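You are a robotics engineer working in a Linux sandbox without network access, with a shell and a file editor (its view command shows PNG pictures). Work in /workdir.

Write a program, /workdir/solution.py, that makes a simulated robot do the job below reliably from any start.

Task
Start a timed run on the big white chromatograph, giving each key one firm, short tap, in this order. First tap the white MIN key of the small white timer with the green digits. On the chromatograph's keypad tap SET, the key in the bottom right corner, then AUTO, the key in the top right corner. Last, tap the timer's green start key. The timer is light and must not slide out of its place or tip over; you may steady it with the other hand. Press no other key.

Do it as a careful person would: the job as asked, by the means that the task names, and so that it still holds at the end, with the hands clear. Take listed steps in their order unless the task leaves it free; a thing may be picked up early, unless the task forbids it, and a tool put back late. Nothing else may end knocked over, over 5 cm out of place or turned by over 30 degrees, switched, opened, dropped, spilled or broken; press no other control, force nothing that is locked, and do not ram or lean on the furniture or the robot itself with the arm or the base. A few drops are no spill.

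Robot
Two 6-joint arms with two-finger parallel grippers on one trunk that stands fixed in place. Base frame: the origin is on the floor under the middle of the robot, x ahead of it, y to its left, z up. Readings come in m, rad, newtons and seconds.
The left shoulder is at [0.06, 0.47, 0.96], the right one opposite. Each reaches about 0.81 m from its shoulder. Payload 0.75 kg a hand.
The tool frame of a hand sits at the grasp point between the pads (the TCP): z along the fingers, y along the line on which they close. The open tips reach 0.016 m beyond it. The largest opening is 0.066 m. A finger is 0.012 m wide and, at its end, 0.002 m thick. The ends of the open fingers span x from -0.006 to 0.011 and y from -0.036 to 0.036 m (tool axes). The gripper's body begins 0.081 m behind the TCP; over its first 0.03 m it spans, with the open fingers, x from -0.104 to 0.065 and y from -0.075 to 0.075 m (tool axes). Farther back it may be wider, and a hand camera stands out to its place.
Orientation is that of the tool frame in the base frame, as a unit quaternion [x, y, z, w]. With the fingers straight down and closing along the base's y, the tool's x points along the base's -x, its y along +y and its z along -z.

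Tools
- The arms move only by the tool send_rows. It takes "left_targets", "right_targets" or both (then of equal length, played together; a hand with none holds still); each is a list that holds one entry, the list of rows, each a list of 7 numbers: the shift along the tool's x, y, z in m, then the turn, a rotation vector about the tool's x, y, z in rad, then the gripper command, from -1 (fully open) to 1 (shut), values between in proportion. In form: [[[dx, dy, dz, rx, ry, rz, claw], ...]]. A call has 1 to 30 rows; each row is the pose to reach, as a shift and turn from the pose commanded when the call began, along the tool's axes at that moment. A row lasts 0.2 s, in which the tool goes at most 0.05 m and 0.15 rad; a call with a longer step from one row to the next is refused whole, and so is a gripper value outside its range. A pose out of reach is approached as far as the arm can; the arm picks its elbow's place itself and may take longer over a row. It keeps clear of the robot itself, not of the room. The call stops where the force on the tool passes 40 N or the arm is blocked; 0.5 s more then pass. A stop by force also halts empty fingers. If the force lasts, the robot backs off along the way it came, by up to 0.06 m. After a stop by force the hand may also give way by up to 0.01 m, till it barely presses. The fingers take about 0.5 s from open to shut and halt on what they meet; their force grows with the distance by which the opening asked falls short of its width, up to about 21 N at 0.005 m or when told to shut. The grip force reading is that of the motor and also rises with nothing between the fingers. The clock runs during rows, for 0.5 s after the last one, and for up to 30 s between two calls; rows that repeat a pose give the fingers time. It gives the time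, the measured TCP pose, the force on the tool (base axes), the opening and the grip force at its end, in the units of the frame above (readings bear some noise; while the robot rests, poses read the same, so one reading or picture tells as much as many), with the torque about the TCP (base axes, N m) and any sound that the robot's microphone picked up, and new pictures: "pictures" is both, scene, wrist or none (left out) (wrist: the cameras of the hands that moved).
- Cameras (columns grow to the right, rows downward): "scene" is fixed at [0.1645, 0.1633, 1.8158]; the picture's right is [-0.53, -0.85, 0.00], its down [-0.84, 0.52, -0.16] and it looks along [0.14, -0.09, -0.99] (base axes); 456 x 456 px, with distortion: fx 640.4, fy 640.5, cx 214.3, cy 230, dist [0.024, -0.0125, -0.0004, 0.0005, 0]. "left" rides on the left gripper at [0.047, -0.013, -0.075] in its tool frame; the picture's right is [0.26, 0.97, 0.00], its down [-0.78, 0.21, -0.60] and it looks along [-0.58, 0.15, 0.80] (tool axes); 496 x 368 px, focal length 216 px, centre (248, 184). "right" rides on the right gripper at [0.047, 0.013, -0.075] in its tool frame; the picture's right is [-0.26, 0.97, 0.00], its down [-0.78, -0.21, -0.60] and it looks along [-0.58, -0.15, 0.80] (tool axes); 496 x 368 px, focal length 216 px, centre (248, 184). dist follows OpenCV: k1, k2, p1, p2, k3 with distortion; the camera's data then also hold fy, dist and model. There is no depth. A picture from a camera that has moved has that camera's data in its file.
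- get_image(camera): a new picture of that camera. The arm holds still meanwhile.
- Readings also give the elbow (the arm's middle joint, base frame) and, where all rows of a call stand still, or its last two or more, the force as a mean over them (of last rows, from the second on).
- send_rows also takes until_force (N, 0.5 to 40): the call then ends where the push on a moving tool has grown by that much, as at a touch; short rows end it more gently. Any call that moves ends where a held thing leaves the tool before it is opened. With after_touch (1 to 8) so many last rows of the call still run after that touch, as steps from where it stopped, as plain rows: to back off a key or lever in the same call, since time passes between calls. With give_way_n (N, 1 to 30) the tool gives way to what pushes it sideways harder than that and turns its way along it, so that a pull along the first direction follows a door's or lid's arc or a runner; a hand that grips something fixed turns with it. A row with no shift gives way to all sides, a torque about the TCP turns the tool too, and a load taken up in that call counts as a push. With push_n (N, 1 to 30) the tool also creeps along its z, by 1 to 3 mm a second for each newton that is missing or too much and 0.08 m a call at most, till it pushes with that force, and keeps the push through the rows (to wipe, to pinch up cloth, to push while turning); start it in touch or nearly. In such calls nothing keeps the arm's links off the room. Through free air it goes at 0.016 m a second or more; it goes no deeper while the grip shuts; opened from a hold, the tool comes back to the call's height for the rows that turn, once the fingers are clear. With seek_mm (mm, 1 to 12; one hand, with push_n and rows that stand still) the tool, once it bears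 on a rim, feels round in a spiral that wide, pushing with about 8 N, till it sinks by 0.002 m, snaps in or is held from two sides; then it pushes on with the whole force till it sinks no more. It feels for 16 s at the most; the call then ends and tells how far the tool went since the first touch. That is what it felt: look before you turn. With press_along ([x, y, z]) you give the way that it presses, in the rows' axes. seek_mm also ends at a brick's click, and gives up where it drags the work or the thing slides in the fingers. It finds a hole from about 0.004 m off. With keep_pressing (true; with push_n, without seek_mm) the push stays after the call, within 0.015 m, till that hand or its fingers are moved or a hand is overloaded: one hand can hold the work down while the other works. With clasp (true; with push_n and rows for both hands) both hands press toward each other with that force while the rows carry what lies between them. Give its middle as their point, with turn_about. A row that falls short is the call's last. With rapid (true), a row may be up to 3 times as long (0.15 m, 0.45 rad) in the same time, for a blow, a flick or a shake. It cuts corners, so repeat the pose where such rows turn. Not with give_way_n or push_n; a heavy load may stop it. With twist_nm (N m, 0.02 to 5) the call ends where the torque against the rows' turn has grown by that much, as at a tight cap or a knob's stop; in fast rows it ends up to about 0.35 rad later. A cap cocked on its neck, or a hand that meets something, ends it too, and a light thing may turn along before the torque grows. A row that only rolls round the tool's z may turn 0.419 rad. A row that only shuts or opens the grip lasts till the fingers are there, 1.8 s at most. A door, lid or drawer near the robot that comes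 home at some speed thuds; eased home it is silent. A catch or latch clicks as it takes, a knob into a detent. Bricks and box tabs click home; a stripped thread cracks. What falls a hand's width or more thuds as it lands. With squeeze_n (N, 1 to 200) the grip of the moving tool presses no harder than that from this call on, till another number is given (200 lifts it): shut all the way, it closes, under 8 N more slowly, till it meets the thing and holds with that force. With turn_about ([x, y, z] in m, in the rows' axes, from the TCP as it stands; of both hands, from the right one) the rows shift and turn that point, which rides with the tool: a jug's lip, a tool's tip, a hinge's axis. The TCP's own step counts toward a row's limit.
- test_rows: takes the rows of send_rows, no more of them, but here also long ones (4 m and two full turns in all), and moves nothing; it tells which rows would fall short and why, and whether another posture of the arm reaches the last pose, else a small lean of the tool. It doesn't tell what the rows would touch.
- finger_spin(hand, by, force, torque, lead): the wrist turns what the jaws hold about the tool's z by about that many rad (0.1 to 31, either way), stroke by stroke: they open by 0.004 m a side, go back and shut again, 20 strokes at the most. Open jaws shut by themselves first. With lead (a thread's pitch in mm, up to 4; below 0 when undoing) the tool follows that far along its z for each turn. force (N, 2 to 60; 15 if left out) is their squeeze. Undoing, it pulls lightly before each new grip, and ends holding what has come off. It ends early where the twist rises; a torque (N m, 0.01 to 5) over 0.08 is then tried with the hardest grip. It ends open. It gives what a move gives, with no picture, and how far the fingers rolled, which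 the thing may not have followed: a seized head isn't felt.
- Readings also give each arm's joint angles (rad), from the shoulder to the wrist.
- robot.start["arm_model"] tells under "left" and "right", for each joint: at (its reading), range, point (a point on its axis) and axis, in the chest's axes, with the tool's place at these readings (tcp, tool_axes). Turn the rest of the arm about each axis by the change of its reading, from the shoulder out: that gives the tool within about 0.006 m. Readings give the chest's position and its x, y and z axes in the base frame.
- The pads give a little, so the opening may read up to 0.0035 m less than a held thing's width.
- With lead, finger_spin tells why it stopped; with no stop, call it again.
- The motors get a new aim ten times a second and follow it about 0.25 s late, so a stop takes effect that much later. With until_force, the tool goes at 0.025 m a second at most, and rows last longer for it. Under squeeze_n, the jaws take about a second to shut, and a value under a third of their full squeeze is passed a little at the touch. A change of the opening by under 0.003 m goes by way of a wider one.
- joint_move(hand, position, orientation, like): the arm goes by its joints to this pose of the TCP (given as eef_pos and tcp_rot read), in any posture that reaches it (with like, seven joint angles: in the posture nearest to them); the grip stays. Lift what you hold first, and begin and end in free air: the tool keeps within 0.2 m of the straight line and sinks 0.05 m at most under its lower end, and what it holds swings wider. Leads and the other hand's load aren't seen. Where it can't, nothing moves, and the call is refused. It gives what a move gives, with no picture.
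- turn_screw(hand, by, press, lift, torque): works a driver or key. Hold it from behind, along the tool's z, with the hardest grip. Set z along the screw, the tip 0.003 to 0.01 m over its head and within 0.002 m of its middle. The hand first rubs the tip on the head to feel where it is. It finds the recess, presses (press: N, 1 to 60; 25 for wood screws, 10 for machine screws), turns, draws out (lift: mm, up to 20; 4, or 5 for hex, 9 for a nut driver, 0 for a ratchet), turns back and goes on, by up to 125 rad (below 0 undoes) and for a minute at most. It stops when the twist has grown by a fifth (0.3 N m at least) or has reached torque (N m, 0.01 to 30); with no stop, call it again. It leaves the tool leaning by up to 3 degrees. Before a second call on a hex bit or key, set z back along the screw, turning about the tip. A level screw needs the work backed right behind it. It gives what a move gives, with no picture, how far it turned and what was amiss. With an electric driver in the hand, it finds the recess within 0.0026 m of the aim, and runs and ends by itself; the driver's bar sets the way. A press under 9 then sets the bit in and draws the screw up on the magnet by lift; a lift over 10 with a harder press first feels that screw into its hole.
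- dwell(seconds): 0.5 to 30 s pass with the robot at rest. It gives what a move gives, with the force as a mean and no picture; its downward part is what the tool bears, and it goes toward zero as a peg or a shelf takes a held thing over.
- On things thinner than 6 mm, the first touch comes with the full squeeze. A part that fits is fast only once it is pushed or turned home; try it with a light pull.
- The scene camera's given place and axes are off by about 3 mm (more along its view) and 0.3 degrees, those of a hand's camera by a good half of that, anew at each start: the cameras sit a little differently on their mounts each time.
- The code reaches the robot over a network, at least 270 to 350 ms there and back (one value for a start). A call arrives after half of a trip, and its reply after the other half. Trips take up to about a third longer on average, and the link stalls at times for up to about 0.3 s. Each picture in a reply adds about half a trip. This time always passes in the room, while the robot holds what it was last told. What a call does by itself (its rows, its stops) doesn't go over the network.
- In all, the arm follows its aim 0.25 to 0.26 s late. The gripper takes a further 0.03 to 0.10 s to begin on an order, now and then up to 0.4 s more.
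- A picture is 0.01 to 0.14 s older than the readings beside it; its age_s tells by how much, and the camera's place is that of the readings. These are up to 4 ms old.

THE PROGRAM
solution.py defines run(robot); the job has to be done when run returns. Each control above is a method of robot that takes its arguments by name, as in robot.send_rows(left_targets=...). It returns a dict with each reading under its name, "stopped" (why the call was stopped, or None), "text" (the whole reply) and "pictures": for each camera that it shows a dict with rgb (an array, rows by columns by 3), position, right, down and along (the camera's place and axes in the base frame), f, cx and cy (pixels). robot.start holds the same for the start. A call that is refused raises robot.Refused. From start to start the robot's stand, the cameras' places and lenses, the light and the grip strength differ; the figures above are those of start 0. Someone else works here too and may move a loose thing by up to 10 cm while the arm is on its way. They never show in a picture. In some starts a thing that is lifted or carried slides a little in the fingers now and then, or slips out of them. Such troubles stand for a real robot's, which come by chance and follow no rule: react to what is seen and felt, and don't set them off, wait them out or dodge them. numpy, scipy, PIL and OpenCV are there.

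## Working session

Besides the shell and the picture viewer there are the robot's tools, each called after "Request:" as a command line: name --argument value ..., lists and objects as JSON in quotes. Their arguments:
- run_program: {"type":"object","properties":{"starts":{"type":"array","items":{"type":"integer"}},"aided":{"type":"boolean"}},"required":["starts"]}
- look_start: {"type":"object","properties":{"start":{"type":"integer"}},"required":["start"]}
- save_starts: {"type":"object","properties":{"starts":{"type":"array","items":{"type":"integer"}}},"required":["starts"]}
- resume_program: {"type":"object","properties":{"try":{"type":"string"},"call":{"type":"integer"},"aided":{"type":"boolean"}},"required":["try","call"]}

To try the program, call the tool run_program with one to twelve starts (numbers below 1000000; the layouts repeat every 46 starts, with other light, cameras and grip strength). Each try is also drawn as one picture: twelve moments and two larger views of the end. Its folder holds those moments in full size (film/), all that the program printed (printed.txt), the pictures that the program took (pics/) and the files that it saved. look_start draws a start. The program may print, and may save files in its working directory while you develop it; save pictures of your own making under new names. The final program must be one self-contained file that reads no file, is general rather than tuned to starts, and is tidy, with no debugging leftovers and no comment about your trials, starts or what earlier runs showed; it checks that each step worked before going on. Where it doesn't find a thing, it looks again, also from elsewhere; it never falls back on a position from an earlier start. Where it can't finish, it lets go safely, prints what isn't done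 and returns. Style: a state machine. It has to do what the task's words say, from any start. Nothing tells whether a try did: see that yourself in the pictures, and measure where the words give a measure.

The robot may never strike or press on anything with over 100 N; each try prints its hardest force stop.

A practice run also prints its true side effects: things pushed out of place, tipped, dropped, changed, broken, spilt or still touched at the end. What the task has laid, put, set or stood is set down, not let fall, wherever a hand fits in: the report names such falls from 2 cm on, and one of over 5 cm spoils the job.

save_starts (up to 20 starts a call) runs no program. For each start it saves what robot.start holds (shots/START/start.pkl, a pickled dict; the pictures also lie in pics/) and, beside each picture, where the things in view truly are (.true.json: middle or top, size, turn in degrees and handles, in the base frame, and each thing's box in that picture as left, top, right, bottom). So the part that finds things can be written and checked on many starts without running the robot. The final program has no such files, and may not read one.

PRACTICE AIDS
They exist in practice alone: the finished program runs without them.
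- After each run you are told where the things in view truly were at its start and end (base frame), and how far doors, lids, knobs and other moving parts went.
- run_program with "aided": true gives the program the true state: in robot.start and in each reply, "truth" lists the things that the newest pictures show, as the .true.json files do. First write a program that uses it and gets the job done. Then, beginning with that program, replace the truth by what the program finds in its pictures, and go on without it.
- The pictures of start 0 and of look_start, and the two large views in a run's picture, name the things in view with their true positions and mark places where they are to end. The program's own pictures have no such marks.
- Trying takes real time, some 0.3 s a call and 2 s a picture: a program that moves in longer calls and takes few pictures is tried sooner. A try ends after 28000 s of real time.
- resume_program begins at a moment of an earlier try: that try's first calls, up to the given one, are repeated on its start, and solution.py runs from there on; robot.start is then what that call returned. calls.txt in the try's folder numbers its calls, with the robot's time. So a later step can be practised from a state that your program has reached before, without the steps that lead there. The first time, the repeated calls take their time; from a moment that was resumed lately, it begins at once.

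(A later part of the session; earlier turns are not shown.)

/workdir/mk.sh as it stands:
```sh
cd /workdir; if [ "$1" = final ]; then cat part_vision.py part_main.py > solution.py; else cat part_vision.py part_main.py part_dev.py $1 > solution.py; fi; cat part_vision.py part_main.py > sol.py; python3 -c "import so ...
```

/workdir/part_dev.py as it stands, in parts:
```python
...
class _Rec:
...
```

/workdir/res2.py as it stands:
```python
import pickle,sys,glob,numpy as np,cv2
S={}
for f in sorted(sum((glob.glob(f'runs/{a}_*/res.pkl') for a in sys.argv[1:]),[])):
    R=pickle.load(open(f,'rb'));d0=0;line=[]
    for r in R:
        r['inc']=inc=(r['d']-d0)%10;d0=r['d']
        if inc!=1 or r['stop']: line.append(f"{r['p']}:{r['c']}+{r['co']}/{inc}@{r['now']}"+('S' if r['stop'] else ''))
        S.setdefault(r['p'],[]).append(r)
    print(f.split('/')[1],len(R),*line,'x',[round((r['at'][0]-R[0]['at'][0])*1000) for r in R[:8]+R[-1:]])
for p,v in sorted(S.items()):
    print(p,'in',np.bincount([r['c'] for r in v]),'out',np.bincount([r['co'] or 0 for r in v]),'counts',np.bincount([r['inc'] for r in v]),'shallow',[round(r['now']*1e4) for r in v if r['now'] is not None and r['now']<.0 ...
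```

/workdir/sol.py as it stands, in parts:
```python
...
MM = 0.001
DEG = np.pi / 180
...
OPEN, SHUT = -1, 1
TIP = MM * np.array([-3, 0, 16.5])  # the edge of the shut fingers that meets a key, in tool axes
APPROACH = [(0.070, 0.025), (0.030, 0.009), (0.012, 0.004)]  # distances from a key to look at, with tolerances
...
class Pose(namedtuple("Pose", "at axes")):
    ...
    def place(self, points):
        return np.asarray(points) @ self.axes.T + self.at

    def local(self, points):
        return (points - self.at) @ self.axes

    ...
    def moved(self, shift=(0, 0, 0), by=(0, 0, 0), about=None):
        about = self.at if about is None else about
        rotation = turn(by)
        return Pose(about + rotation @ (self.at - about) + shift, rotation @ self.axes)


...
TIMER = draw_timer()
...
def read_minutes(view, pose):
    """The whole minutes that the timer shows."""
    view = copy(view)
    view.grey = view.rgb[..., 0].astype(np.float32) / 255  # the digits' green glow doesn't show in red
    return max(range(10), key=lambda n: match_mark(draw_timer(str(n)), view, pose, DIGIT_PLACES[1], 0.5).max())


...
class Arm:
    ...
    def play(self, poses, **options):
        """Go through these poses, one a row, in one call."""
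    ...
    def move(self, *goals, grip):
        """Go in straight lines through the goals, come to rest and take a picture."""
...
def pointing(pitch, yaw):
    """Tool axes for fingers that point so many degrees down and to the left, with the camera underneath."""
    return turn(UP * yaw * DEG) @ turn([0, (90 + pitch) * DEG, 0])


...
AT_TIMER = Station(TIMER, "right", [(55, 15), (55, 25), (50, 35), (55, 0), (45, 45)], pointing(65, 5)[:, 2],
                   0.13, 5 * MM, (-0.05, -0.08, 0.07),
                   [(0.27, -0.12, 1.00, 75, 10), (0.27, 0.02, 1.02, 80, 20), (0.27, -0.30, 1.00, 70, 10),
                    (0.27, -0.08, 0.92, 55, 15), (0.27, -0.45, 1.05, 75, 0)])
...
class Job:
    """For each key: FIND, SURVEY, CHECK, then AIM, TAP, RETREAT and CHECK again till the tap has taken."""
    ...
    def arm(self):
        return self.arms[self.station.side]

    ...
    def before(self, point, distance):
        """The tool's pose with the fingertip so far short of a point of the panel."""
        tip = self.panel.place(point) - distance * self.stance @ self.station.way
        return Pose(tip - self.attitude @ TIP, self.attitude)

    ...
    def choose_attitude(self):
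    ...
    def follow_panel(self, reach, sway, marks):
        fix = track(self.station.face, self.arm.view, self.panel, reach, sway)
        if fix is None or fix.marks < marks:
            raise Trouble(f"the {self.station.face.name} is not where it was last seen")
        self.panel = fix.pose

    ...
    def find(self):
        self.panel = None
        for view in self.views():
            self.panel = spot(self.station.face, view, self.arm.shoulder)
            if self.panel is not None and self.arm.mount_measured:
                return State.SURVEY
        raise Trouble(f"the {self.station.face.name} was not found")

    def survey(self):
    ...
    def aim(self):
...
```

Request:
run_program --starts '[3,4,5]' --aided true

```text
start 3: the program ran to its end; ended at 328 s after 162 calls; force stops 0; side effects: none; picture: runs/015_start3/film.png
truly, at the start (base frame, m): timer min key middle [0.501, 0.0, 0.738], slid to -0.0 (shut 0.0, open 0.002); set key on the white chromatograph middle [0.432, 0.188, 0.837], slid to -0.0 (shut 0.0, open 0.002); auto key on the white chromatograph middle [0.432, 0.188, 1.017], slid to -0.0 (shut 0.0, open 0.002); timer start key middle [0.501, -0.03, 0.738], slid to -0.0 (shut 0.0, open 0.002); start key on the white chromatograph middle [0.432, 0.28, 1.017], slid to -0.0 (shut 0.0, open 0.002); stop key on the white chromatograph middle [0.432, 0.234, 1.017], slid to -0.0 (shut 0.0, open 0.002); heat key on the white chromatograph middle [0.432, 0.28, 0.981], slid to -0.0 (shut 0.0, open 0.002); cool key on the white chromatograph middle [0.432, 0.234, 0.981], slid to -0.0 (shut 0.0, open 0.002); ignite key on the white chromatograph middle [0.432, 0.188, 0.981], slid to -0.0 (shut 0.0, open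 0.002); seven key on the white chromatograph middle [0.432, 0.28, 0.945], slid to -0.0 (shut 0.0, open 0.002); eight key on the white chromatograph middle [0.432, 0.234, 0.945], slid to -0.0 (shut 0.0, open 0.002); nine key on the white chromatograph middle [0.432, 0.188, 0.945], slid to -0.0 (shut 0.0, open 0.002); sampler carousel middle [0.54, 0.235, 1.214], turned to 0.0 degrees (shut 0.0, open 360.0); four key on the white chromatograph middle [0.432, 0.28, 0.909], slid to -0.0 (shut 0.0, open 0.002); five key on the white chromatograph middle [0.432, 0.234, 0.909], slid to -0.0 (shut 0.0, open 0.002); six key on the white chromatograph middle [0.432, 0.188, 0.909], slid to -0.0 (shut 0.0, open 0.002)
truly, at the end (base frame, m): timer min key middle [0.503, 0.001, 0.738], slid to -0.0 (shut 0.0, open 0.002); set key on the white chromatograph middle [0.432, 0.188, 0.837], slid to -0.0 (shut 0.0, open 0.002); auto key on the white chromatograph middle [0.432, 0.188, 1.017], slid to -0.0 (shut 0.0, open 0.002); timer start key middle [0.502, -0.029, 0.738], slid to -0.0 (shut 0.0, open 0.002); timer clear key middle [0.502, -0.059, 0.738], slid to -0.0 (shut 0.0, open 0.002); bench timer middle [0.526, -0.03, 0.737], turned -91.0 degrees; start key on the white chromatograph middle [0.432, 0.28, 1.017], slid to -0.0 (shut 0.0, open 0.002); stop key on the white chromatograph middle [0.432, 0.234, 1.017], slid to -0.0 (shut 0.0, open 0.002); space key on the keyboard middle [0.601, -0.061, 0.728], slid to -0.0 (shut 0.0, open 0.003); left alt key on the keyboard middle [0.602, 0.024, 0.728], slid to -0.0 (shut 0.0, open 0.003); left fn key on the keyboard middle [0.603, 0.049, 0.728], slid to -0.0 (shut 0.0, open 0.003); heat key on the white chromatograph middle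 [0.432, 0.28, 0.981], slid to -0.0 (shut 0.0, open 0.002); cool key on the white chromatograph middle [0.432, 0.234, 0.981], slid to -0.0 (shut 0.0, open 0.002); v key on the keyboard middle [0.622, -0.025, 0.728], slid to -0.0 (shut 0.0, open 0.003); c key on the keyboard middle [0.622, -0.005, 0.728], slid to -0.0 (shut 0.0, open 0.003); b key on the keyboard middle [0.622, -0.046, 0.728], slid to -0.0 (shut 0.0, open 0.003)
truly, parts that move: timer min key slides from 0 (shut) to 2 (open) mm: -0 at the start, -0 to -0 on the way, -0 at the end; set key on the white chromatograph slides from 0 (shut) to 2 (open) mm: -0 at the start, -0 to -0 on the way, -0 at the end; auto key on the white chromatograph slides from 0 (shut) to 2 (open) mm: -0 at the start, -0 to -0 on the way, -0 at the end; timer start key slides from 0 (shut) to 2 (open) mm: -0 at the start, -0 to -0 on the way, -0 at the end; start key on the white chromatograph slides from 0 (shut) to 2 (open) mm: -0 at the start, -0 to -0 on the way, -0 at the end; stop key on the white chromatograph slides from 0 (shut) to 2 (open) mm: -0 at the start, -0 to -0 on the way, -0 at the end; heat key on the white chromatograph slides from 0 (shut) to 2 (open) mm: -0 at the start, -0 to -0 on the way, -0 at the end; cool key on the white chromatograph slides from 0 (shut) to 2 (open) mm: -0 at the start, -0 to -0 on the way, -0 at the end

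start 4: the program ran to its end; ended at 318 s after 162 calls; force stops 0; side effects: none; picture: runs/015_start4/film.png
truly, at the start (base frame, m): timer min key middle [0.551, -0.05, 0.738], slid to -0.0 (shut 0.0, open 0.002); set key on the white chromatograph middle [0.482, 0.138, 0.837], slid to -0.0 (shut 0.0, open 0.002); auto key on the white chromatograph middle [0.482, 0.138, 1.017], slid to -0.0 (shut 0.0, open 0.002); timer start key middle [0.551, -0.08, 0.738], slid to -0.0 (shut 0.0, open 0.002); start key on the white chromatograph middle [0.482, 0.23, 1.017], slid to -0.0 (shut 0.0, open 0.002); stop key on the white chromatograph middle [0.482, 0.184, 1.017], slid to -0.0 (shut 0.0, open 0.002); heat key on the white chromatograph middle [0.482, 0.23, 0.981], slid to -0.0 (shut 0.0, open 0.002); cool key on the white chromatograph middle [0.482, 0.184, 0.981], slid to -0.0 (shut 0.0, open 0.002); ignite key on the white chromatograph middle [0.482, 0.138, 0.981], slid to -0.0 (shut 0.0, open 0.002); seven key on the white chromatograph middle [0.482, 0.23, 0.945], slid to -0.0 (shut 0.0, open 0.002); eight key on the white chromatograph middle [0.482, 0.184, 0.945], slid to -0.0 (shut 0.0, open 0.002); nine key on the white chromatograph middle [0.482, 0.138, 0.945], slid to -0.0 (shut 0.0, open 0.002); four key on the white chromatograph middle [0.482, 0.23, 0.909], slid to -0.0 (shut 0.0, open 0.002); five key on the white chromatograph middle [0.482, 0.184, 0.909], slid to -0.0 (shut 0.0, open 0.002); six key on the white chromatograph middle [0.482, 0.138, 0.909], slid to -0.0 (shut 0.0, open 0.002); sampler carousel middle [0.59, 0.185, 1.214], turned to 0.0 degrees (shut 0.0, open 360.0)
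truly, at the end (base frame, m): timer min key middle [0.553, -0.049, 0.738], slid to -0.0 (shut 0.0, open 0.002); set key on the white chromatograph middle [0.482, 0.138, 0.837], slid to -0.0 (shut 0.0, open 0.002); auto key on the white chromatograph middle [0.482, 0.138, 1.017], slid to -0.0 (shut 0.0, open 0.002); timer start key middle [0.553, -0.079, 0.738], slid to -0.0 (shut 0.0, open 0.002); timer clear key middle [0.552, -0.109, 0.738], slid to -0.0 (shut 0.0, open 0.002); bench timer middle [0.577, -0.08, 0.737], turned -92.0 degrees; space key on the keyboard middle [0.651, -0.111, 0.728], slid to -0.0 (shut 0.0, open 0.003); left alt key on the keyboard middle [0.652, -0.026, 0.728], slid to -0.0 (shut 0.0, open 0.003); v key on the keyboard middle [0.672, -0.075, 0.728], slid to -0.0 (shut 0.0, open 0.003); left fn key on the keyboard middle [0.653, -0.001, 0.728], slid to -0.0 (shut 0.0, open 0.003); b key on the keyboard middle [0.672, -0.096, 0.728], slid to -0.0 (shut 0.0, open 0.003); c key on the keyboard middle [0.672, -0.055, 0.728], slid to -0.0 (shut 0.0, open 0.003); n key on the keyboard middle [0.671, -0.116, 0.728], slid to -0.0 (shut 0.0, open 0.003); x key on the keyboard middle [0.673, -0.034, 0.728], slid to -0.0 (shut 0.0, open 0.003); m key on the keyboard middle [0.671, -0.137, 0.728], slid to -0.0 (shut 0.0, open 0.003); z key on the keyboard middle [0.673, -0.014, 0.728], slid to -0.0 (shut 0.0, open 0.003)
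truly, parts that move: timer min key slides from 0 (shut) to 2 (open) mm: -0 at the start, -0 to -0 on the way, -0 at the end; set key on the white chromatograph slides from 0 (shut) to 2 (open) mm: -0 at the start, -0 to -0 on the way, -0 at the end; auto key on the white chromatograph slides from 0 (shut) to 2 (open) mm: -0 at the start, -0 to -0 on the way, -0 at the end; timer start key slides from 0 (shut) to 2 (open) mm: -0 at the start, -0 to -0 on the way, -0 at the end; start key on the white chromatograph slides from 0 (shut) to 2 (open) mm: -0 at the start, -0 to -0 on the way, -0 at the end; stop key on the white chromatograph slides from 0 (shut) to 2 (open) mm: -0 at the start, -0 to -0 on the way, -0 at the end; heat key on the white chromatograph slides from 0 (shut) to 2 (open) mm: -0 at the start, -0 to -0 on the way, -0 at the end; cool key on the white chromatograph slides from 0 (shut) to 2 (open) mm: -0 at the start, -0 to -0 on the way, -0 at the end

start 5: the program ran to its end; ended at 329 s after 163 calls; force stops 0; side effects: none; picture: runs/015_start5/film.png
truly, at the start (base frame, m): timer min key middle [0.501, -0.05, 0.738], slid to -0.0 (shut 0.0, open 0.002); set key on the white chromatograph middle [0.432, 0.138, 0.837], slid to -0.0 (shut 0.0, open 0.002); auto key on the white chromatograph middle [0.432, 0.138, 1.017], slid to -0.0 (shut 0.0, open 0.002); timer start key middle [0.501, -0.08, 0.738], slid to -0.0 (shut 0.0, open 0.002); stop key on the white chromatograph middle [0.432, 0.184, 1.017], slid to -0.0 (shut 0.0, open 0.002); start key on the white chromatograph middle [0.432, 0.23, 1.017], slid to -0.0 (shut 0.0, open 0.002); cool key on the white chromatograph middle [0.432, 0.184, 0.981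], slid to -0.0 (shut 0.0, open 0.002); heat key on the white chromatograph middle [0.432, 0.23, 0.981], slid to -0.0 (shut 0.0, open 0.002); ignite key on the white chromatograph middle [0.432, 0.138, 0.981], slid to -0.0 (shut 0.0, open 0.002); eight key on the white chromatograph middle [0.432, 0.184, 0.945], slid to -0.0 (shut 0.0, open 0.002); seven key on the white chromatograph middle [0.432, 0.23, 0.945], slid to -0.0 (shut 0.0, open 0.002); nine key on the white chromatograph middle [0.432, 0.138, 0.945], slid to -0.0 (shut 0.0, open 0.002); five key on the white chromatograph middle [0.432, 0.184, 0.909], slid to -0.0 (shut 0.0, open 0.002); four key on the white chromatograph middle [0.432, 0.23, 0.909], slid to -0.0 (shut 0.0, open 0.002); six key on the white chromatograph middle [0.432, 0.138, 0.909], slid to -0.0 (shut 0.0, open 0.002); sampler carousel middle [0.54, 0.185, 1.214], turned to 0.0 degrees (shut 0.0, open 360.0)
truly, at the end (base frame, m): timer min key middle [0.504, -0.049, 0.738], slid to -0.0 (shut 0.0, open 0.002); set key on the white chromatograph middle [0.432, 0.138, 0.837], slid to -0.0 (shut 0.0, open 0.002); auto key on the white chromatograph middle [0.432, 0.138, 1.017], slid to -0.0 (shut 0.0, open 0.002); timer start key middle [0.503, -0.079, 0.738], slid to -0.0 (shut 0.0, open 0.002); timer clear key middle [0.502, -0.109, 0.738], slid to -0.0 (shut 0.0, open 0.002); bench timer middle [0.527, -0.08, 0.737], turned -92.0 degrees; space key on the keyboard middle [0.601, -0.111, 0.728], slid to -0.0 (shut 0.0, open 0.003); left alt key on the keyboard middle [0.602, -0.026, 0.728], slid to -0.0 (shut 0.0, open 0.003); stop key on the white chromatograph middle [0.432, 0.184, 1.017], slid to -0.0 (shut 0.0, open 0.002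); left fn key on the keyboard middle [0.603, -0.001, 0.728], slid to -0.0 (shut 0.0, open 0.003); start key on the white chromatograph middle [0.432, 0.23, 1.017], slid to -0.0 (shut 0.0, open 0.002); v key on the keyboard middle [0.622, -0.075, 0.728], slid to -0.0 (shut 0.0, open 0.003); c key on the keyboard middle [0.622, -0.055, 0.728], slid to -0.0 (shut 0.0, open 0.003); b key on the keyboard middle [0.622, -0.096, 0.728], slid to -0.0 (shut 0.0, open 0.003); x key on the keyboard middle [0.623, -0.034, 0.728], slid to -0.0 (shut 0.0, open 0.003); n key on the keyboard middle [0.621, -0.116, 0.728], slid to -0.0 (shut 0.0, open 0.003)
truly, parts that move: timer min key slides from 0 (shut) to 2 (open) mm: -0 at the start, -0 to -0 on the way, -0 at the end; set key on the white chromatograph slides from 0 (shut) to 2 (open) mm: -0 at the start, -0 to -0 on the way, -0 at the end; auto key on the white chromatograph slides from 0 (shut) to 2 (open) mm: -0 at the start, -0 to -0 on the way, -0 at the end; timer start key slides from 0 (shut) to 2 (open) mm: -0 at the start, -0 to -0 on the way, -0 at the end; stop key on the white chromatograph slides from 0 (shut) to 2 (open) mm: -0 at the start, -0 to -0 on the way, -0 at the end; start key on the white chromatograph slides from 0 (shut) to 2 (open) mm: -0 at the start, -0 to -0 on the way, -0 at the end; cool key on the white chromatograph slides from 0 (shut) to 2 (open) mm: -0 at the start, -0 to -0 on the way, -0 at the end; heat key on the white chromatograph slides from 0 (shut) to 2 (open) mm: -0 at the start, -0 to -0 on the way, -0 at the end
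```

```bash
cd /workdir && ls runs | tail -4; python3 res2.py 015
```

```text
014_start9
015_start3
015_start4
015_start5
015_start3 40 C:0+0/0@None A:0+0/0@None C:0+0/0@None C:0+0/0@None C:0+0/0@None C:0+0/0@None C:0+0/0@None C:0+0/0@None C:0+0/0@None B:0+0/0@None C:0+0/0@None C:0+0/0@None x [0, 0, 0, 0, 0, 0, 0, 0, 2]
015_start4 40 C:0+0/0@None D:0+0/0@None C:0+0/0@None C:0+0/0@None C:0+0/0@None C:0+0/0@None C:0+0/0@None C:0+0/0@None C:0+0/0@None A:0+0/0@None C:0+0/0@None C:0+0/0@None x [0, 0, 0, 0, 0, 0, 0, 0, 2]
015_start5 40 C:0+0/0@None C:0+0/0@None C:0+0/0@None B:2+0/2@None C:0+0/0@None C:0+0/0@None C:0+0/0@None C:0+0/0@None D:2+0/2@None C:0+0/0@None C:0+0/0@None A:0+0/0@None C:0+0/0@None x [0, 0, 0, 0, 0, 0, 1, 1, 3]
A in [ 5 20  5] out [30] counts [ 3 27] shallow []
B in [ 2 16 12] out [30] counts [ 1 28  1] shallow []
C in [30] out [30] counts [30] shallow []
D in [ 2 21  7] out [30] counts [ 1 28  1] shallow []
```

```bash
cd /workdir && cat > x4.py <<'EOF'

def run(robot):
    r=_Rec(robot);res=[]
    rng=np.random.default_rng(int(abs(robot.start['pictures']['scene']['position'][0])*1e6))
    try:
        j=Job(r);kn='timer min key'
        j.find();j.survey()
        key=TIMER.keys['MIN'].copy()
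        APPROACH[:]=APPROACH[1:]
        def T(o): return ([t for t in o.get('truth') or [] if t['name']==kn] or [{}])[0]
        def C(o): return (o.get('heard') or '').count('click')
        def look():
            j.station=AT_TIMER;j.choose_attitude()
            j.arm.move(j.before(key+[.015,0,0],0.075),grip=OPEN);j.follow_panel(15,3*DEG,3)
            return read_minutes(j.arm.view,j.panel)
        look()
        for n in range(90):
            P=dict(way=rng.uniform(56,78),a=rng.uniform(-3.5,0.5),b=rng.uniform(-9,-5),ow=rng.uniform(35,95),ol=rng.uniform(40,100),up=rng.uniform(-1,3),pitch=rng.uniform(50,66))
            j.station=AT_TIMER._replace(way=pointing(P['way'],0)[:,2],attitudes=[(P['pitch'],y) for y in (15,25,35)])
            k=TIMER.keys['MIN']=key-[0,P['up']*MM,0]
            j.aim();j.attitude=j.arm.tool.axes
            tip=j.panel.local(j.arm.tool.place(TIP))-key
            o=j.arm.play([j.before(k,P['a']*MM),j.before(k,P['b']*MM),j.before(k,0).moved(-P['ol']*MM*pointing(P['ow'],0)[:,2])],rapid=True)
            d=look()
            res.append(dict(P=P,c=C(o),stop=o['stopped'],d=d,tip=tip,at=T(r.log[-1][2]).get('centre')));del r.log[:-1]
    except Exception: print(_tb.format_exc()[-200:])
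    finally: _pk.dump(res,open('res.pkl','wb'))
EOF
sh mk.sh x4.py
cat > res4.py <<'EOF'
import pickle,sys,glob,numpy as np
from scipy.optimize import minimize
A=[]
for f in sorted(sum((glob.glob(f'runs/{a}_*/res.pkl') for a in sys.argv[1:]),[])):
    R=pickle.load(open(f,'rb'));d0=0
    for i,r in enumerate(R):
        r['inc']=(r['d']-d0)%10;d0=r['d'];r['P']['n']=i;A.append(r)
    print(f.split('/')[1],len(R),'clicks',np.bincount([r['c'] for r in R]),'counts',np.bincount([r['inc'] for r in R]),'stops',sum(bool(r['stop']) for r in R),'x',[round((r['at'][0]-R[0]['at'][0])*1000) for r in R[::10] if r['at'] and R[0]['at']])
names=list(A[0]['P']);X=np.array([[r['P'][n] for n in names] for r in A]);Z=(X-X.mean(0))/(X.std(0)+1e-9)
def fit(y,m=None):
    m=np.ones(len(y),bool) if m is None else m
    Z1=np.c_[np.ones(m.sum()),Z[m]];y=y[m]
    w=minimize(lambda w:np.sum(np.logaddexp(0,Z1@w)-y*(Z1@w))+.1*w[1:]@w[1:],np.zeros(Z1.shape[1])).x
    p=1/(1+np.exp(-Z1@w));se=np.sqrt(np.diag(np.linalg.inv(Z1.T@(Z1*(p*(1-p))[:,None])+.2*np.eye(len(w)))))
    return '%d/%d '%(y.sum(),len(y))+' '.join(f'{n}:{a:+.2f}({s:.2f})' for n,a,s in zip(['0']+names,w,se))
c=np.array([r['c'] for r in A]);inc=np.array([r['inc'] for r in A])
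print('miss',fit(inc==0));print('2click',fit(c>1,inc>0));print('2count',fit(inc>1,inc>0))
for k,n in enumerate(names):
    q=np.quantile(X[:,k],[0,.25,.5,.75,1]);print(n,' | '.join('%.1f: m%d c%d d%d'%((q[i]+q[i+1])/2,(inc[m]==0).sum(),(c[m]>1).sum(),(inc[m]>1).sum()) for i in range(4) for m in [(X[:,k]>=q[i])&(X[:,k]<=q[i+1])]))
EOF
```

```text
(no output)
```

Request:
run_program --starts '[6,7,8,9,10,11]' --aided true

```text
start 6: the program ran to its end; ended at 701 s after 362 calls; force stops 5, the hardest at 40 N; side effects: none; picture: runs/016_start6/film.png
truly, at the start (base frame, m): timer min key middle [0.501, 0.0, 0.738], slid to -0.0 (shut 0.0, open 0.002); set key on the white chromatograph middle [0.432, 0.188, 0.837], slid to -0.0 (shut 0.0, open 0.002); auto key on the white chromatograph middle [0.432, 0.188, 1.017], slid to -0.0 (shut 0.0, open 0.002); timer start key middle [0.501, -0.03, 0.738], slid to -0.0 (shut 0.0, open 0.002); start key on the white chromatograph middle [0.432, 0.28, 1.017], slid to -0.0 (shut 0.0, open 0.002); stop key on the white chromatograph middle [0.432, 0.234, 1.017], slid to -0.0 (shut 0.0, open 0.002); heat key on the white chromatograph middle [0.432, 0.28, 0.981], slid to -0.0 (shut 0.0, open 0.002); cool key on the white chromatograph middle [0.432, 0.234, 0.981], slid to -0.0 (shut 0.0, open 0.002); ignite key on the white chromatograph middle [0.432, 0.188, 0.981], slid to -0.0 (shut 0.0, open 0.002); seven key on the white chromatograph middle [0.432, 0.28, 0.945], slid to -0.0 (shut 0.0, open 0.002); eight key on the white chromatograph middle [0.432, 0.234, 0.945], slid to -0.0 (shut 0.0, open 0.002); wash vial middle [0.505, 0.2, 1.223], turned -91.0 degrees; nine key on the white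 chromatograph middle [0.432, 0.188, 0.945], slid to -0.0 (shut 0.0, open 0.002); sampler carousel middle [0.54, 0.235, 1.214], turned to 0.0 degrees (shut 0.0, open 360.0); four key on the white chromatograph middle [0.432, 0.28, 0.909], slid to -0.0 (shut 0.0, open 0.002); five key on the white chromatograph middle [0.432, 0.234, 0.909], slid to -0.0 (shut 0.0, open 0.002)
truly, at the end (base frame, m): timer min key middle [0.506, 0.001, 0.738], slid to -0.0 (shut 0.0, open 0.002); set key on the white chromatograph middle [0.432, 0.188, 0.837], slid to -0.0 (shut 0.0, open 0.002); auto key on the white chromatograph middle [0.432, 0.188, 1.017], slid to -0.0 (shut 0.0, open 0.002); timer start key middle [0.505, -0.029, 0.738], slid to -0.0 (shut 0.0, open 0.002); timer clear key middle [0.503, -0.059, 0.738], slid to -0.0 (shut 0.0, open 0.002); bench timer middle [0.528, -0.03, 0.737], turned -93.0 degrees; start key on the white chromatograph middle [0.432, 0.28, 1.017], slid to -0.0 (shut 0.0, open 0.002); stop key on the white chromatograph middle [0.432, 0.234, 1.017], slid to -0.0 (shut 0.0, open 0.002); space key on the keyboard middle [0.602, -0.061, 0.728], slid to -0.0 (shut 0.0, open 0.003); left alt key on the keyboard middle [0.603, 0.024, 0.728], slid to -0.0 (shut 0.0, open 0.003); heat key on the white chromatograph middle [0.432, 0.28, 0.981], slid to -0.0 (shut 0.0, open 0.002); left fn key on the keyboard middle [0.604, 0.049, 0.728], slid to -0.0 (shut 0.0, open 0.003); cool key on the white chromatograph middle [0.432, 0.234, 0.981], slid to -0.0 (shut 0.0, open 0.002); v key on the keyboard middle [0.623, -0.025, 0.728], slid to -0.0 (shut 0.0, open 0.003); c key on the keyboard middle [0.623, -0.005, 0.728], slid to -0.0 (shut 0.0, open 0.003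); b key on the keyboard middle [0.623, -0.046, 0.728], slid to -0.0 (shut 0.0, open 0.003)
truly, parts that move: timer min key slides from 0 (shut) to 2 (open) mm: -0 at the start, -0 to -0 on the way, -0 at the end; set key on the white chromatograph slides from 0 (shut) to 2 (open) mm: -0 at the start, -0 to -0 on the way, -0 at the end; auto key on the white chromatograph slides from 0 (shut) to 2 (open) mm: -0 at the start, -0 to -0 on the way, -0 at the end; timer start key slides from 0 (shut) to 2 (open) mm: -0 at the start, -0 to -0 on the way, -0 at the end; start key on the white chromatograph slides from 0 (shut) to 2 (open) mm: -0 at the start, -0 to -0 on the way, -0 at the end; stop key on the white chromatograph slides from 0 (shut) to 2 (open) mm: -0 at the start, -0 to -0 on the way, -0 at the end; heat key on the white chromatograph slides from 0 (shut) to 2 (open) mm: -0 at the start, -0 to -0 on the way, -0 at the end; cool key on the white chromatograph slides from 0 (shut) to 2 (open) mm: -0 at the start, -0 to -0 on the way, -0 at the end

start 7: the program ran to its end; ended at 746 s after 362 calls; force stops 4, the hardest at 40 N; side effects: none; picture: runs/016_start7/film.png
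truly, at the start (base frame, m): timer min key middle [0.551, -0.05, 0.738], slid to -0.0 (shut 0.0, open 0.002); set key on the white chromatograph middle [0.482, 0.138, 0.837], slid to -0.0 (shut 0.0, open 0.002); auto key on the white chromatograph middle [0.482, 0.138, 1.017], slid to -0.0 (shut 0.0, open 0.002); timer start key middle [0.551, -0.08, 0.738], slid to -0.0 (shut 0.0, open 0.002); stop key on the white chromatograph middle [0.482, 0.184, 1.017], slid to -0.0 (shut 0.0, open 0.002); start key on the white chromatograph middle [0.482, 0.23, 1.017], slid to -0.0 (shut 0.0, open 0.002); cool key on the white chromatograph middle [0.482, 0.184, 0.981], slid to -0.0 (shut 0.0, open 0.002); heat key on the white chromatograph middle [0.482, 0.23, 0.981], slid to -0.0 (shut 0.0, open 0.002); ignite key on the white chromatograph middle [0.482, 0.138, 0.981], slid to -0.0 (shut 0.0, open 0.002); eight key on the white chromatograph middle [0.482, 0.184, 0.945], slid to -0.0 (shut 0.0, open 0.002); seven key on the white chromatograph middle [0.482, 0.23, 0.945], slid to -0.0 (shut 0.0, open 0.002); nine key on the white chromatograph middle [0.482, 0.138, 0.945], slid to -0.0 (shut 0.0, open 0.002); wash vial middle [0.555, 0.15, 1.223], turned -91.0 degrees; five key on the white chromatograph middle [0.482, 0.184, 0.909], slid to -0.0 (shut 0.0, open 0.002); four key on the white chromatograph middle [0.482, 0.23, 0.909], slid to -0.0 (shut 0.0, open 0.002); six key on the white chromatograph middle [0.482, 0.138, 0.909], slid to -0.0 (shut 0.0, open 0.002)
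truly, at the end (base frame, m): timer min key middle [0.556, -0.048, 0.738], slid to -0.0 (shut 0.0, open 0.002); set key on the white chromatograph middle [0.482, 0.138, 0.837], slid to -0.0 (shut 0.0, open 0.002); auto key on the white chromatograph middle [0.482, 0.138, 1.017], slid to -0.0 (shut 0.0, open 0.002); timer start key middle [0.555, -0.078, 0.738], slid to -0.0 (shut 0.0, open 0.002); timer clear key middle [0.553, -0.108, 0.738], slid to -0.0 (shut 0.0, open 0.002); bench timer middle [0.579, -0.079, 0.737], turned -93.0 degrees; left alt key on the keyboard middle [0.654, -0.026, 0.728], slid to -0.0 (shut 0.0, open 0.003); space key on the keyboard middle [0.652, -0.111, 0.728], slid to -0.0 (shut 0.0, open 0.003); left fn key on the keyboard middle [0.655, 0.0, 0.728], slid to -0.0 (shut 0.0, open 0.003); v key on the keyboard middle [0.674, -0.075, 0.728], slid to -0.0 (shut 0.0, open 0.003); c key on the keyboard middle [0.674, -0.055, 0.728], slid to -0.0 (shut 0.0, open 0.003); b key on the keyboard middle [0.673, -0.096, 0.728], slid to -0.0 (shut 0.0, open 0.003); x key on the keyboard middle [0.674, -0.034, 0.728], slid to -0.0 (shut 0.0, open 0.003); n key on the keyboard middle [0.673, -0.116, 0.728], slid to -0.0 (shut 0.0, open 0.003); z key on the keyboard middle [0.675, -0.014, 0.728], slid to -0.0 (shut 0.0, open 0.003); left ctrl key on the keyboard middle [0.655, 0.028, 0.728], slid to -0.0 (shut 0.0, open 0.003)
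truly, parts that move: timer min key slides from 0 (shut) to 2 (open) mm: -0 at the start, -0 to -0 on the way, -0 at the end; set key on the white chromatograph slides from 0 (shut) to 2 (open) mm: -0 at the start, -0 to -0 on the way, -0 at the end; auto key on the white chromatograph slides from 0 (shut) to 2 (open) mm: -0 at the start, -0 to -0 on the way, -0 at the end; timer start key slides from 0 (shut) to 2 (open) mm: -0 at the start, -0 to -0 on the way, -0 at the end; stop key on the white chromatograph slides from 0 (shut) to 2 (open) mm: -0 at the start, -0 to -0 on the way, -0 at the end; start key on the white chromatograph slides from 0 (shut) to 2 (open) mm: -0 at the start, -0 to -0 on the way, -0 at the end; cool key on the white chromatograph slides from 0 (shut) to 2 (open) mm: -0 at the start, -0 to -0 on the way, -0 at the end; heat key on the white chromatograph slides from 0 (shut) to 2 (open) mm: -0 at the start, -0 to -0 on the way, -0 at the end

start 8: the program ran to its end; ended at 711 s after 362 calls; force stops 0; side effects: none; picture: runs/016_start8/film.png
truly, at the start (base frame, m): timer min key middle [0.501, -0.05, 0.738], slid to -0.0 (shut 0.0, open 0.002); set key on the white chromatograph middle [0.432, 0.138, 0.837], slid to -0.0 (shut 0.0, open 0.002); auto key on the white chromatograph middle [0.432, 0.138, 1.017], slid to -0.0 (shut 0.0, open 0.002); timer start key middle [0.501, -0.08, 0.738], slid to -0.0 (shut 0.0, open 0.002); start key on the white chromatograph middle [0.432, 0.23, 1.017], slid to -0.0 (shut 0.0, open 0.002); stop key on the white chromatograph middle [0.432, 0.184, 1.017], slid to -0.0 (shut 0.0, open 0.002); heat key on the white chromatograph middle [0.432, 0.23, 0.981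], slid to -0.0 (shut 0.0, open 0.002); cool key on the white chromatograph middle [0.432, 0.184, 0.981], slid to -0.0 (shut 0.0, open 0.002); ignite key on the white chromatograph middle [0.432, 0.138, 0.981], slid to -0.0 (shut 0.0, open 0.002); seven key on the white chromatograph middle [0.432, 0.23, 0.945], slid to -0.0 (shut 0.0, open 0.002); eight key on the white chromatograph middle [0.432, 0.184, 0.945], slid to -0.0 (shut 0.0, open 0.002); nine key on the white chromatograph middle [0.432, 0.138, 0.945], slid to -0.0 (shut 0.0, open 0.002); wash vial middle [0.505, 0.15, 1.223], turned -91.0 degrees; four key on the white chromatograph middle [0.432, 0.23, 0.909], slid to -0.0 (shut 0.0, open 0.002); five key on the white chromatograph middle [0.432, 0.184, 0.909], slid to -0.0 (shut 0.0, open 0.002); six key on the white chromatograph middle [0.432, 0.138, 0.909], slid to -0.0 (shut 0.0, open 0.002)
truly, at the end (base frame, m): timer min key middle [0.506, -0.049, 0.738], slid to -0.0 (shut 0.0, open 0.002); set key on the white chromatograph middle [0.432, 0.138, 0.837], slid to -0.0 (shut 0.0, open 0.002); auto key on the white chromatograph middle [0.432, 0.138, 1.017], slid to -0.0 (shut 0.0, open 0.002); timer start key middle [0.504, -0.079, 0.738], slid to -0.0 (shut 0.0, open 0.002); timer clear key middle [0.503, -0.108, 0.738], slid to -0.0 (shut 0.0, open 0.002); bench timer middle [0.528, -0.08, 0.737], turned -93.0 degrees; space key on the keyboard middle [0.602, -0.111, 0.728], slid to -0.0 (shut 0.0, open 0.003); left alt key on the keyboard middle [0.603, -0.026, 0.728], slid to -0.0 (shut 0.0, open 0.003); left fn key on the keyboard middle [0.604, -0.001, 0.728], slid to -0.0 (shut 0.0, open 0.003); start key on the white chromatograph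 middle [0.432, 0.23, 1.017], slid to -0.0 (shut 0.0, open 0.002); stop key on the white chromatograph middle [0.432, 0.184, 1.017], slid to -0.0 (shut 0.0, open 0.002); v key on the keyboard middle [0.623, -0.075, 0.728], slid to -0.0 (shut 0.0, open 0.003); c key on the keyboard middle [0.623, -0.055, 0.728], slid to -0.0 (shut 0.0, open 0.003); b key on the keyboard middle [0.623, -0.096, 0.728], slid to -0.0 (shut 0.0, open 0.003); x key on the keyboard middle [0.624, -0.034, 0.728], slid to -0.0 (shut 0.0, open 0.003); n key on the keyboard middle [0.622, -0.116, 0.728], slid to -0.0 (shut 0.0, open 0.003)
truly, parts that move: timer min key slides from 0 (shut) to 2 (open) mm: -0 at the start, -0 to -0 on the way, -0 at the end; set key on the white chromatograph slides from 0 (shut) to 2 (open) mm: -0 at the start, -0 to -0 on the way, -0 at the end; auto key on the white chromatograph slides from 0 (shut) to 2 (open) mm: -0 at the start, -0 to -0 on the way, -0 at the end; timer start key slides from 0 (shut) to 2 (open) mm: -0 at the start, -0 to -0 on the way, -0 at the end; start key on the white chromatograph slides from 0 (shut) to 2 (open) mm: -0 at the start, -0 to -0 on the way, -0 at the end; stop key on the white chromatograph slides from 0 (shut) to 2 (open) mm: -0 at the start, -0 to -0 on the way, -0 at the end; heat key on the white chromatograph slides from 0 (shut) to 2 (open) mm: -0 at the start, -0 to -0 on the way, -0 at the end; cool key on the white chromatograph slides from 0 (shut) to 2 (open) mm: -0 at the start, -0 to -0 on the way, -0 at the end

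start 9: the program ran to its end; ended at 754 s after 373 calls; force stops 2, the hardest at 40 N; side effects: none; picture: runs/016_start9/film.png
truly, at the start (base frame, m): timer min key middle [0.501, 0.0, 0.738], slid to -0.0 (shut 0.0, open 0.002); set key on the white chromatograph middle [0.432, 0.188, 0.837], slid to -0.0 (shut 0.0, open 0.002); auto key on the white chromatograph middle [0.432, 0.188, 1.017], slid to -0.0 (shut 0.0, open 0.002); timer start key middle [0.501, -0.03, 0.738], slid to -0.0 (shut 0.0, open 0.002); start key on the white chromatograph middle [0.432, 0.28, 1.017], slid to -0.0 (shut 0.0, open 0.002); stop key on the white chromatograph middle [0.432, 0.234, 1.017], slid to -0.0 (shut 0.0, open 0.002); wash vial middle [0.505, 0.2, 1.223], turned -91.0 degrees; heat key on the white chromatograph middle [0.432, 0.28, 0.981], slid to -0.0 (shut 0.0, open 0.002); disc tray middle [0.502, -0.573, 1.04], slid to 0.0 (shut 0.0, open 0.145); cool key on the white chromatograph middle [0.432, 0.234, 0.981], slid to -0.0 (shut 0.0, open 0.002); sampler carousel middle [0.54, 0.235, 1.214], turned to 0.0 degrees (shut 0.0, open 360.0); ignite key on the white chromatograph middle [0.432, 0.188, 0.981], slid to -0.0 (shut 0.0, open 0.002); seven key on the white chromatograph middle [0.432, 0.28, 0.945], slid to -0.0 (shut 0.0, open 0.002); eight key on the white chromatograph middle [0.432, 0.234, 0.945], slid to -0.0 (shut 0.0, open 0.002); nine key on the white chromatograph middle [0.432, 0.188, 0.945], slid to -0.0 (shut 0.0, open 0.002); four key on the white chromatograph middle [0.432, 0.28, 0.909], slid to -0.0 (shut 0.0, open 0.002)
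truly, at the end (base frame, m): timer min key middle [0.506, 0.004, 0.738], slid to -0.0 (shut 0.0, open 0.002); set key on the white chromatograph middle [0.432, 0.188, 0.837], slid to -0.0 (shut 0.0, open 0.002); auto key on the white chromatograph middle [0.432, 0.188, 1.017], slid to -0.0 (shut 0.0, open 0.002); timer start key middle [0.503, -0.026, 0.738], slid to -0.0 (shut 0.0, open 0.002); timer clear key middle [0.501, -0.056, 0.738], slid to -0.0 (shut 0.0, open 0.002); bench timer middle [0.527, -0.028, 0.737], turned -94.0 degrees; space key on the keyboard middle [0.602, -0.06, 0.728], slid to -0.0 (shut 0.0, open 0.003); left alt key on the keyboard middle [0.604, 0.024, 0.728], slid to -0.0 (shut 0.0, open 0.003); left fn key on the keyboard middle [0.605, 0.05, 0.728], slid to -0.0 (shut 0.0, open 0.003); v key on the keyboard middle [0.624, -0.025, 0.728], slid to -0.0 (shut 0.0, open 0.003); c key on the keyboard middle [0.624, -0.004, 0.728], slid to -0.0 (shut 0.0, open 0.003); b key on the keyboard middle [0.623, -0.045, 0.728], slid to -0.0 (shut 0.0, open 0.003); x key on the keyboard middle [0.624, 0.016, 0.728], slid to -0.0 (shut 0.0, open 0.003); n key on the keyboard middle [0.623, -0.066, 0.728], slid to -0.0 (shut 0.0, open 0.003); left ctrl key on the keyboard middle [0.605, 0.078, 0.728], slid to -0.0 (shut 0.0, open 0.003); z key on the keyboard middle [0.625, 0.037, 0.728], slid to -0.0 (shut 0.0, open 0.003)
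truly, parts that move: timer min key slides from 0 (shut) to 2 (open) mm: -0 at the start, -0 to -0 on the way, -0 at the end; set key on the white chromatograph slides from 0 (shut) to 2 (open) mm: -0 at the start, -0 to -0 on the way, -0 at the end; auto key on the white chromatograph slides from 0 (shut) to 2 (open) mm: -0 at the start, -0 to -0 on the way, -0 at the end; timer start key slides from 0 (shut) to 2 (open) mm: -0 at the start, -0 to -0 on the way, -0 at the end; start key on the white chromatograph slides from 0 (shut) to 2 (open) mm: -0 at the start, -0 to -0 on the way, -0 at the end; stop key on the white chromatograph slides from 0 (shut) to 2 (open) mm: -0 at the start, -0 to -0 on the way, -0 at the end; heat key on the white chromatograph slides from 0 (shut) to 2 (open) mm: -0 at the start, -0 to -0 on the way, -0 at the end; disc tray slides from 0 (shut) to 145 (open) mm: 0 at the start, 0 to 0 on the way, 0 at the end

start 10: the program ran to its end; ended at 738 s after 362 calls; force stops 2, the hardest at 40 N; side effects: none; picture: runs/016_start10/film.png
truly, at the start (base frame, m): timer min key middle [0.551, -0.05, 0.738], slid to -0.0 (shut 0.0, open 0.002); set key on the white chromatograph middle [0.482, 0.138, 0.837], slid to -0.0 (shut 0.0, open 0.002); auto key on the white chromatograph middle [0.482, 0.138, 1.017], slid to -0.0 (shut 0.0, open 0.002); timer start key middle [0.551, -0.08, 0.738], slid to -0.0 (shut 0.0, open 0.002); stop key on the white chromatograph middle [0.482, 0.184, 1.017], slid to -0.0 (shut 0.0, open 0.002); start key on the white chromatograph middle [0.482, 0.23, 1.017], slid to -0.0 (shut 0.0, open 0.002); cool key on the white chromatograph middle [0.482, 0.184, 0.981],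 slid to -0.0 (shut 0.0, open 0.002); heat key on the white chromatograph middle [0.482, 0.23, 0.981], slid to -0.0 (shut 0.0, open 0.002); ignite key on the white chromatograph middle [0.482, 0.138, 0.981], slid to -0.0 (shut 0.0, open 0.002); eight key on the white chromatograph middle [0.482, 0.184, 0.945], slid to -0.0 (shut 0.0, open 0.002); seven key on the white chromatograph middle [0.482, 0.23, 0.945], slid to -0.0 (shut 0.0, open 0.002); nine key on the white chromatograph middle [0.482, 0.138, 0.945], slid to -0.0 (shut 0.0, open 0.002); wash vial middle [0.555, 0.15, 1.223], turned -91.0 degrees; five key on the white chromatograph middle [0.482, 0.184, 0.909], slid to -0.0 (shut 0.0, open 0.002); four key on the white chromatograph middle [0.482, 0.23, 0.909], slid to -0.0 (shut 0.0, open 0.002); six key on the white chromatograph middle [0.482, 0.138, 0.909], slid to -0.0 (shut 0.0, open 0.002)
truly, at the end (base frame, m): timer min key middle [0.555, -0.049, 0.738], slid to -0.0 (shut 0.0, open 0.002); set key on the white chromatograph middle [0.482, 0.138, 0.837], slid to -0.0 (shut 0.0, open 0.002); auto key on the white chromatograph middle [0.482, 0.138, 1.017], slid to -0.0 (shut 0.0, open 0.002); timer start key middle [0.554, -0.079, 0.738], slid to -0.0 (shut 0.0, open 0.002); timer clear key middle [0.553, -0.109, 0.738], slid to -0.0 (shut 0.0, open 0.002); bench timer middle [0.578, -0.08, 0.737], turned -93.0 degrees; space key on the keyboard middle [0.651, -0.111, 0.728], slid to -0.0 (shut 0.0, open 0.003); left alt key on the keyboard middle [0.653, -0.026, 0.728], slid to -0.0 (shut 0.0, open 0.003); left fn key on the keyboard middle [0.653, -0.001, 0.728], slid to -0.0 (shut 0.0, open 0.003); v key on the keyboard middle [0.673, -0.075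, 0.728], slid to -0.0 (shut 0.0, open 0.003); c key on the keyboard middle [0.673, -0.055, 0.728], slid to -0.0 (shut 0.0, open 0.003); b key on the keyboard middle [0.672, -0.096, 0.728], slid to -0.0 (shut 0.0, open 0.003); x key on the keyboard middle [0.673, -0.034, 0.728], slid to -0.0 (shut 0.0, open 0.003); n key on the keyboard middle [0.672, -0.116, 0.728], slid to -0.0 (shut 0.0, open 0.003); left ctrl key on the keyboard middle [0.654, 0.028, 0.728], slid to -0.0 (shut 0.0, open 0.003); z key on the keyboard middle [0.674, -0.014, 0.728], slid to -0.0 (shut 0.0, open 0.003)
truly, parts that move: timer min key slides from 0 (shut) to 2 (open) mm: -0 at the start, -0 to -0 on the way, -0 at the end; set key on the white chromatograph slides from 0 (shut) to 2 (open) mm: -0 at the start, -0 to -0 on the way, -0 at the end; auto key on the white chromatograph slides from 0 (shut) to 2 (open) mm: -0 at the start, -0 to -0 on the way, -0 at the end; timer start key slides from 0 (shut) to 2 (open) mm: -0 at the start, -0 to -0 on the way, -0 at the end; stop key on the white chromatograph slides from 0 (shut) to 2 (open) mm: -0 at the start, -0 to -0 on the way, -0 at the end; start key on the white chromatograph slides from 0 (shut) to 2 (open) mm: -0 at the start, -0 to -0 on the way, -0 at the end; cool key on the white chromatograph slides from 0 (shut) to 2 (open) mm: -0 at the start, -0 to -0 on the way, -0 at the end; heat key on the white chromatograph slides from 0 (shut) to 2 (open) mm: -0 at the start, -0 to -0 on the way, -0 at the end

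start 11: the program ran to its end; ended at 691 s after 362 calls; force stops 0; side effects: none; picture: runs/016_start11/film.png
truly, at the start (base frame, m): timer min key middle [0.501, -0.05, 0.738], slid to -0.0 (shut 0.0, open 0.002); set key on the white chromatograph middle [0.432, 0.138, 0.837], slid to -0.0 (shut 0.0, open 0.002); auto key on the white chromatograph middle [0.432, 0.138, 1.017], slid to -0.0 (shut 0.0, open 0.002); timer start key middle [0.501, -0.08, 0.738], slid to -0.0 (shut 0.0, open 0.002); stop key on the white chromatograph middle [0.432, 0.184, 1.017], slid to -0.0 (shut 0.0, open 0.002); start key on the white chromatograph middle [0.432, 0.23, 1.017], slid to -0.0 (shut 0.0, open 0.002); cool key on the white chromatograph middle [0.432, 0.184, 0.981], slid to -0.0 (shut 0.0, open 0.002); heat key on the white chromatograph middle [0.432, 0.23, 0.981], slid to -0.0 (shut 0.0, open 0.002); ignite key on the white chromatograph middle [0.432, 0.138, 0.981], slid to -0.0 (shut 0.0, open 0.002); eight key on the white chromatograph middle [0.432, 0.184, 0.945], slid to -0.0 (shut 0.0, open 0.002); seven key on the white chromatograph middle [0.432, 0.23, 0.945], slid to -0.0 (shut 0.0, open 0.002); nine key on the white chromatograph middle [0.432, 0.138, 0.945], slid to -0.0 (shut 0.0, open 0.002); wash vial middle [0.505, 0.15, 1.223], turned -91.0 degrees; five key on the white chromatograph middle [0.432, 0.184, 0.909], slid to -0.0 (shut 0.0, open 0.002); four key on the white chromatograph middle [0.432, 0.23, 0.909], slid to -0.0 (shut 0.0, open 0.002); six key on the white chromatograph middle [0.432, 0.138, 0.909], slid to -0.0 (shut 0.0, open 0.002)
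truly, at the end (base frame, m): timer min key middle [0.507, -0.048, 0.738], slid to -0.0 (shut 0.0, open 0.002); set key on the white chromatograph middle [0.432, 0.138, 0.837], slid to -0.0 (shut 0.0, open 0.002); auto key on the white chromatograph middle [0.432, 0.138, 1.017], slid to -0.0 (shut 0.0, open 0.002); timer start key middle [0.505, -0.078, 0.738], slid to -0.0 (shut 0.0, open 0.002); timer clear key middle [0.504, -0.108, 0.738], slid to -0.0 (shut 0.0, open 0.002); bench timer middle [0.529, -0.079, 0.737], turned -93.0 degrees; space key on the keyboard middle [0.602, -0.11, 0.728], slid to -0.0 (shut 0.0, open 0.003); left alt key on the keyboard middle [0.604, -0.026, 0.728], slid to -0.0 (shut 0.0, open 0.003); stop key on the white chromatograph middle [0.432, 0.184, 1.017], slid to -0.0 (shut 0.0, open 0.002); left fn key on the keyboard middle [0.605, 0.0, 0.728], slid to -0.0 (shut 0.0, open 0.003); start key on the white chromatograph middle [0.432, 0.23, 1.017], slid to -0.0 (shut 0.0, open 0.002); v key on the keyboard middle [0.624, -0.075, 0.728], slid to -0.0 (shut 0.0, open 0.003); c key on the keyboard middle [0.624, -0.054, 0.728], slid to -0.0 (shut 0.0, open 0.003); b key on the keyboard middle [0.623, -0.095, 0.728], slid to -0.0 (shut 0.0, open 0.003); x key on the keyboard middle [0.625, -0.034, 0.728], slid to -0.0 (shut 0.0, open 0.003); n key on the keyboard middle [0.623, -0.116, 0.728], slid to -0.0 (shut 0.0, open 0.003)
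truly, parts that move: timer min key slides from 0 (shut) to 2 (open) mm: -0 at the start, -0 to -0 on the way, -0 at the end; set key on the white chromatograph slides from 0 (shut) to 2 (open) mm: -0 at the start, -0 to -0 on the way, -0 at the end; auto key on the white chromatograph slides from 0 (shut) to 2 (open) mm: -0 at the start, -0 to -0 on the way, -0 at the end; timer start key slides from 0 (shut) to 2 (open) mm: -0 at the start, -0 to -0 on the way, -0 at the end; stop key on the white chromatograph slides from 0 (shut) to 2 (open) mm: -0 at the start, -0 to -0 on the way, -0 at the end; start key on the white chromatograph slides from 0 (shut) to 2 (open) mm: -0 at the start, -0 to -0 on the way, -0 at the end; cool key on the white chromatograph slides from 0 (shut) to 2 (open) mm: -0 at the start, -0 to -0 on the way, -0 at the end; heat key on the white chromatograph slides from 0 (shut) to 2 (open) mm: -0 at the start, -0 to -0 on the way, -0 at the end
```

```bash
cd /workdir && python3 res4.py 016
```

```text
016_start10 90 clicks [35 31 23  1] counts [22 66  2] stops 2 x [0, 0, 1, 1, 3, 4, 4, 4, 4]
016_start11 90 clicks [ 7 40 42  1] counts [ 3 85  2] stops 0 x [0, 2, 4, 4, 4, 4, 5, 5, 5]
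016_start6 90 clicks [14 33 37  6] counts [ 9 78  3] stops 5 x [0, 0, 3, 3, 3, 4, 4, 5, 5]
016_start7 90 clicks [ 7 41 35  7] counts [ 5 83  0  1  0  0  0  0  0  1] stops 4 x [0, 2, 4, 4, 4, 4, 5, 5, 5]
016_start8 90 clicks [12 41 32  5] counts [ 9 79  2] stops 0 x [0, 0, 0, 2, 3, 3, 3, 3, 4]
016_start9 90 clicks [23 28 33  6] counts [14 72  4] stops 2 x [0, 1, 3, 4, 4, 4, 4, 5, 5]
miss 62/540 0:-2.51(0.19) way:+0.20(0.15) a:+0.80(0.17) b:+0.62(0.15) ow:-0.05(0.15) ol:+0.29(0.15) up:-0.19(0.15) pitch:+0.40(0.15) n:-0.10(0.15)
2click 228/478 0:-0.13(0.10) way:+0.51(0.11) a:-0.14(0.10) b:-0.28(0.10) ow:-0.85(0.11) ol:-0.13(0.10) up:-0.08(0.10) pitch:+0.07(0.10) n:-0.07(0.10)
2count 15/478 0:-3.99(0.38) way:+0.27(0.29) a:-0.22(0.28) b:-0.06(0.28) ow:+0.50(0.29) ol:-0.82(0.31) up:-0.32(0.27) pitch:+0.30(0.28) n:-0.14(0.27)
way 58.7: m14 c43 d3 | 64.3: m12 c48 d1 | 70.0: m14 c75 d6 | 75.3: m22 c62 d5
a -2.9: m5 c68 d5 | -1.9: m11 c63 d4 | -1.0: m15 c53 d4 | -0.0: m31 c44 d2
b -8.6: m8 c66 d5 | -7.6: m10 c63 d4 | -6.6: m17 c52 d2 | -5.6: m27 c47 d4
ow 41.8: m14 c95 d3 | 56.2: m18 c55 d2 | 71.5: m11 c44 d3 | 87.0: m19 c34 d7
ol 47.8: m15 c64 d8 | 62.6: m13 c63 d4 | 75.9: m10 c53 d1 | 91.1: m24 c48 d2
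up -0.5: m21 c57 d6 | 0.5: m14 c52 d4 | 1.5: m16 c61 d2 | 2.5: m11 c58 d3
pitch 51.9: m11 c55 d3 | 55.8: m13 c61 d3 | 59.6: m14 c53 d3 | 63.6: m24 c59 d6
n 11.0: m15 c66 d6 | 33.2: m15 c58 d1 | 55.8: m20 c61 d5 | 78.0: m13 c49 d3
```

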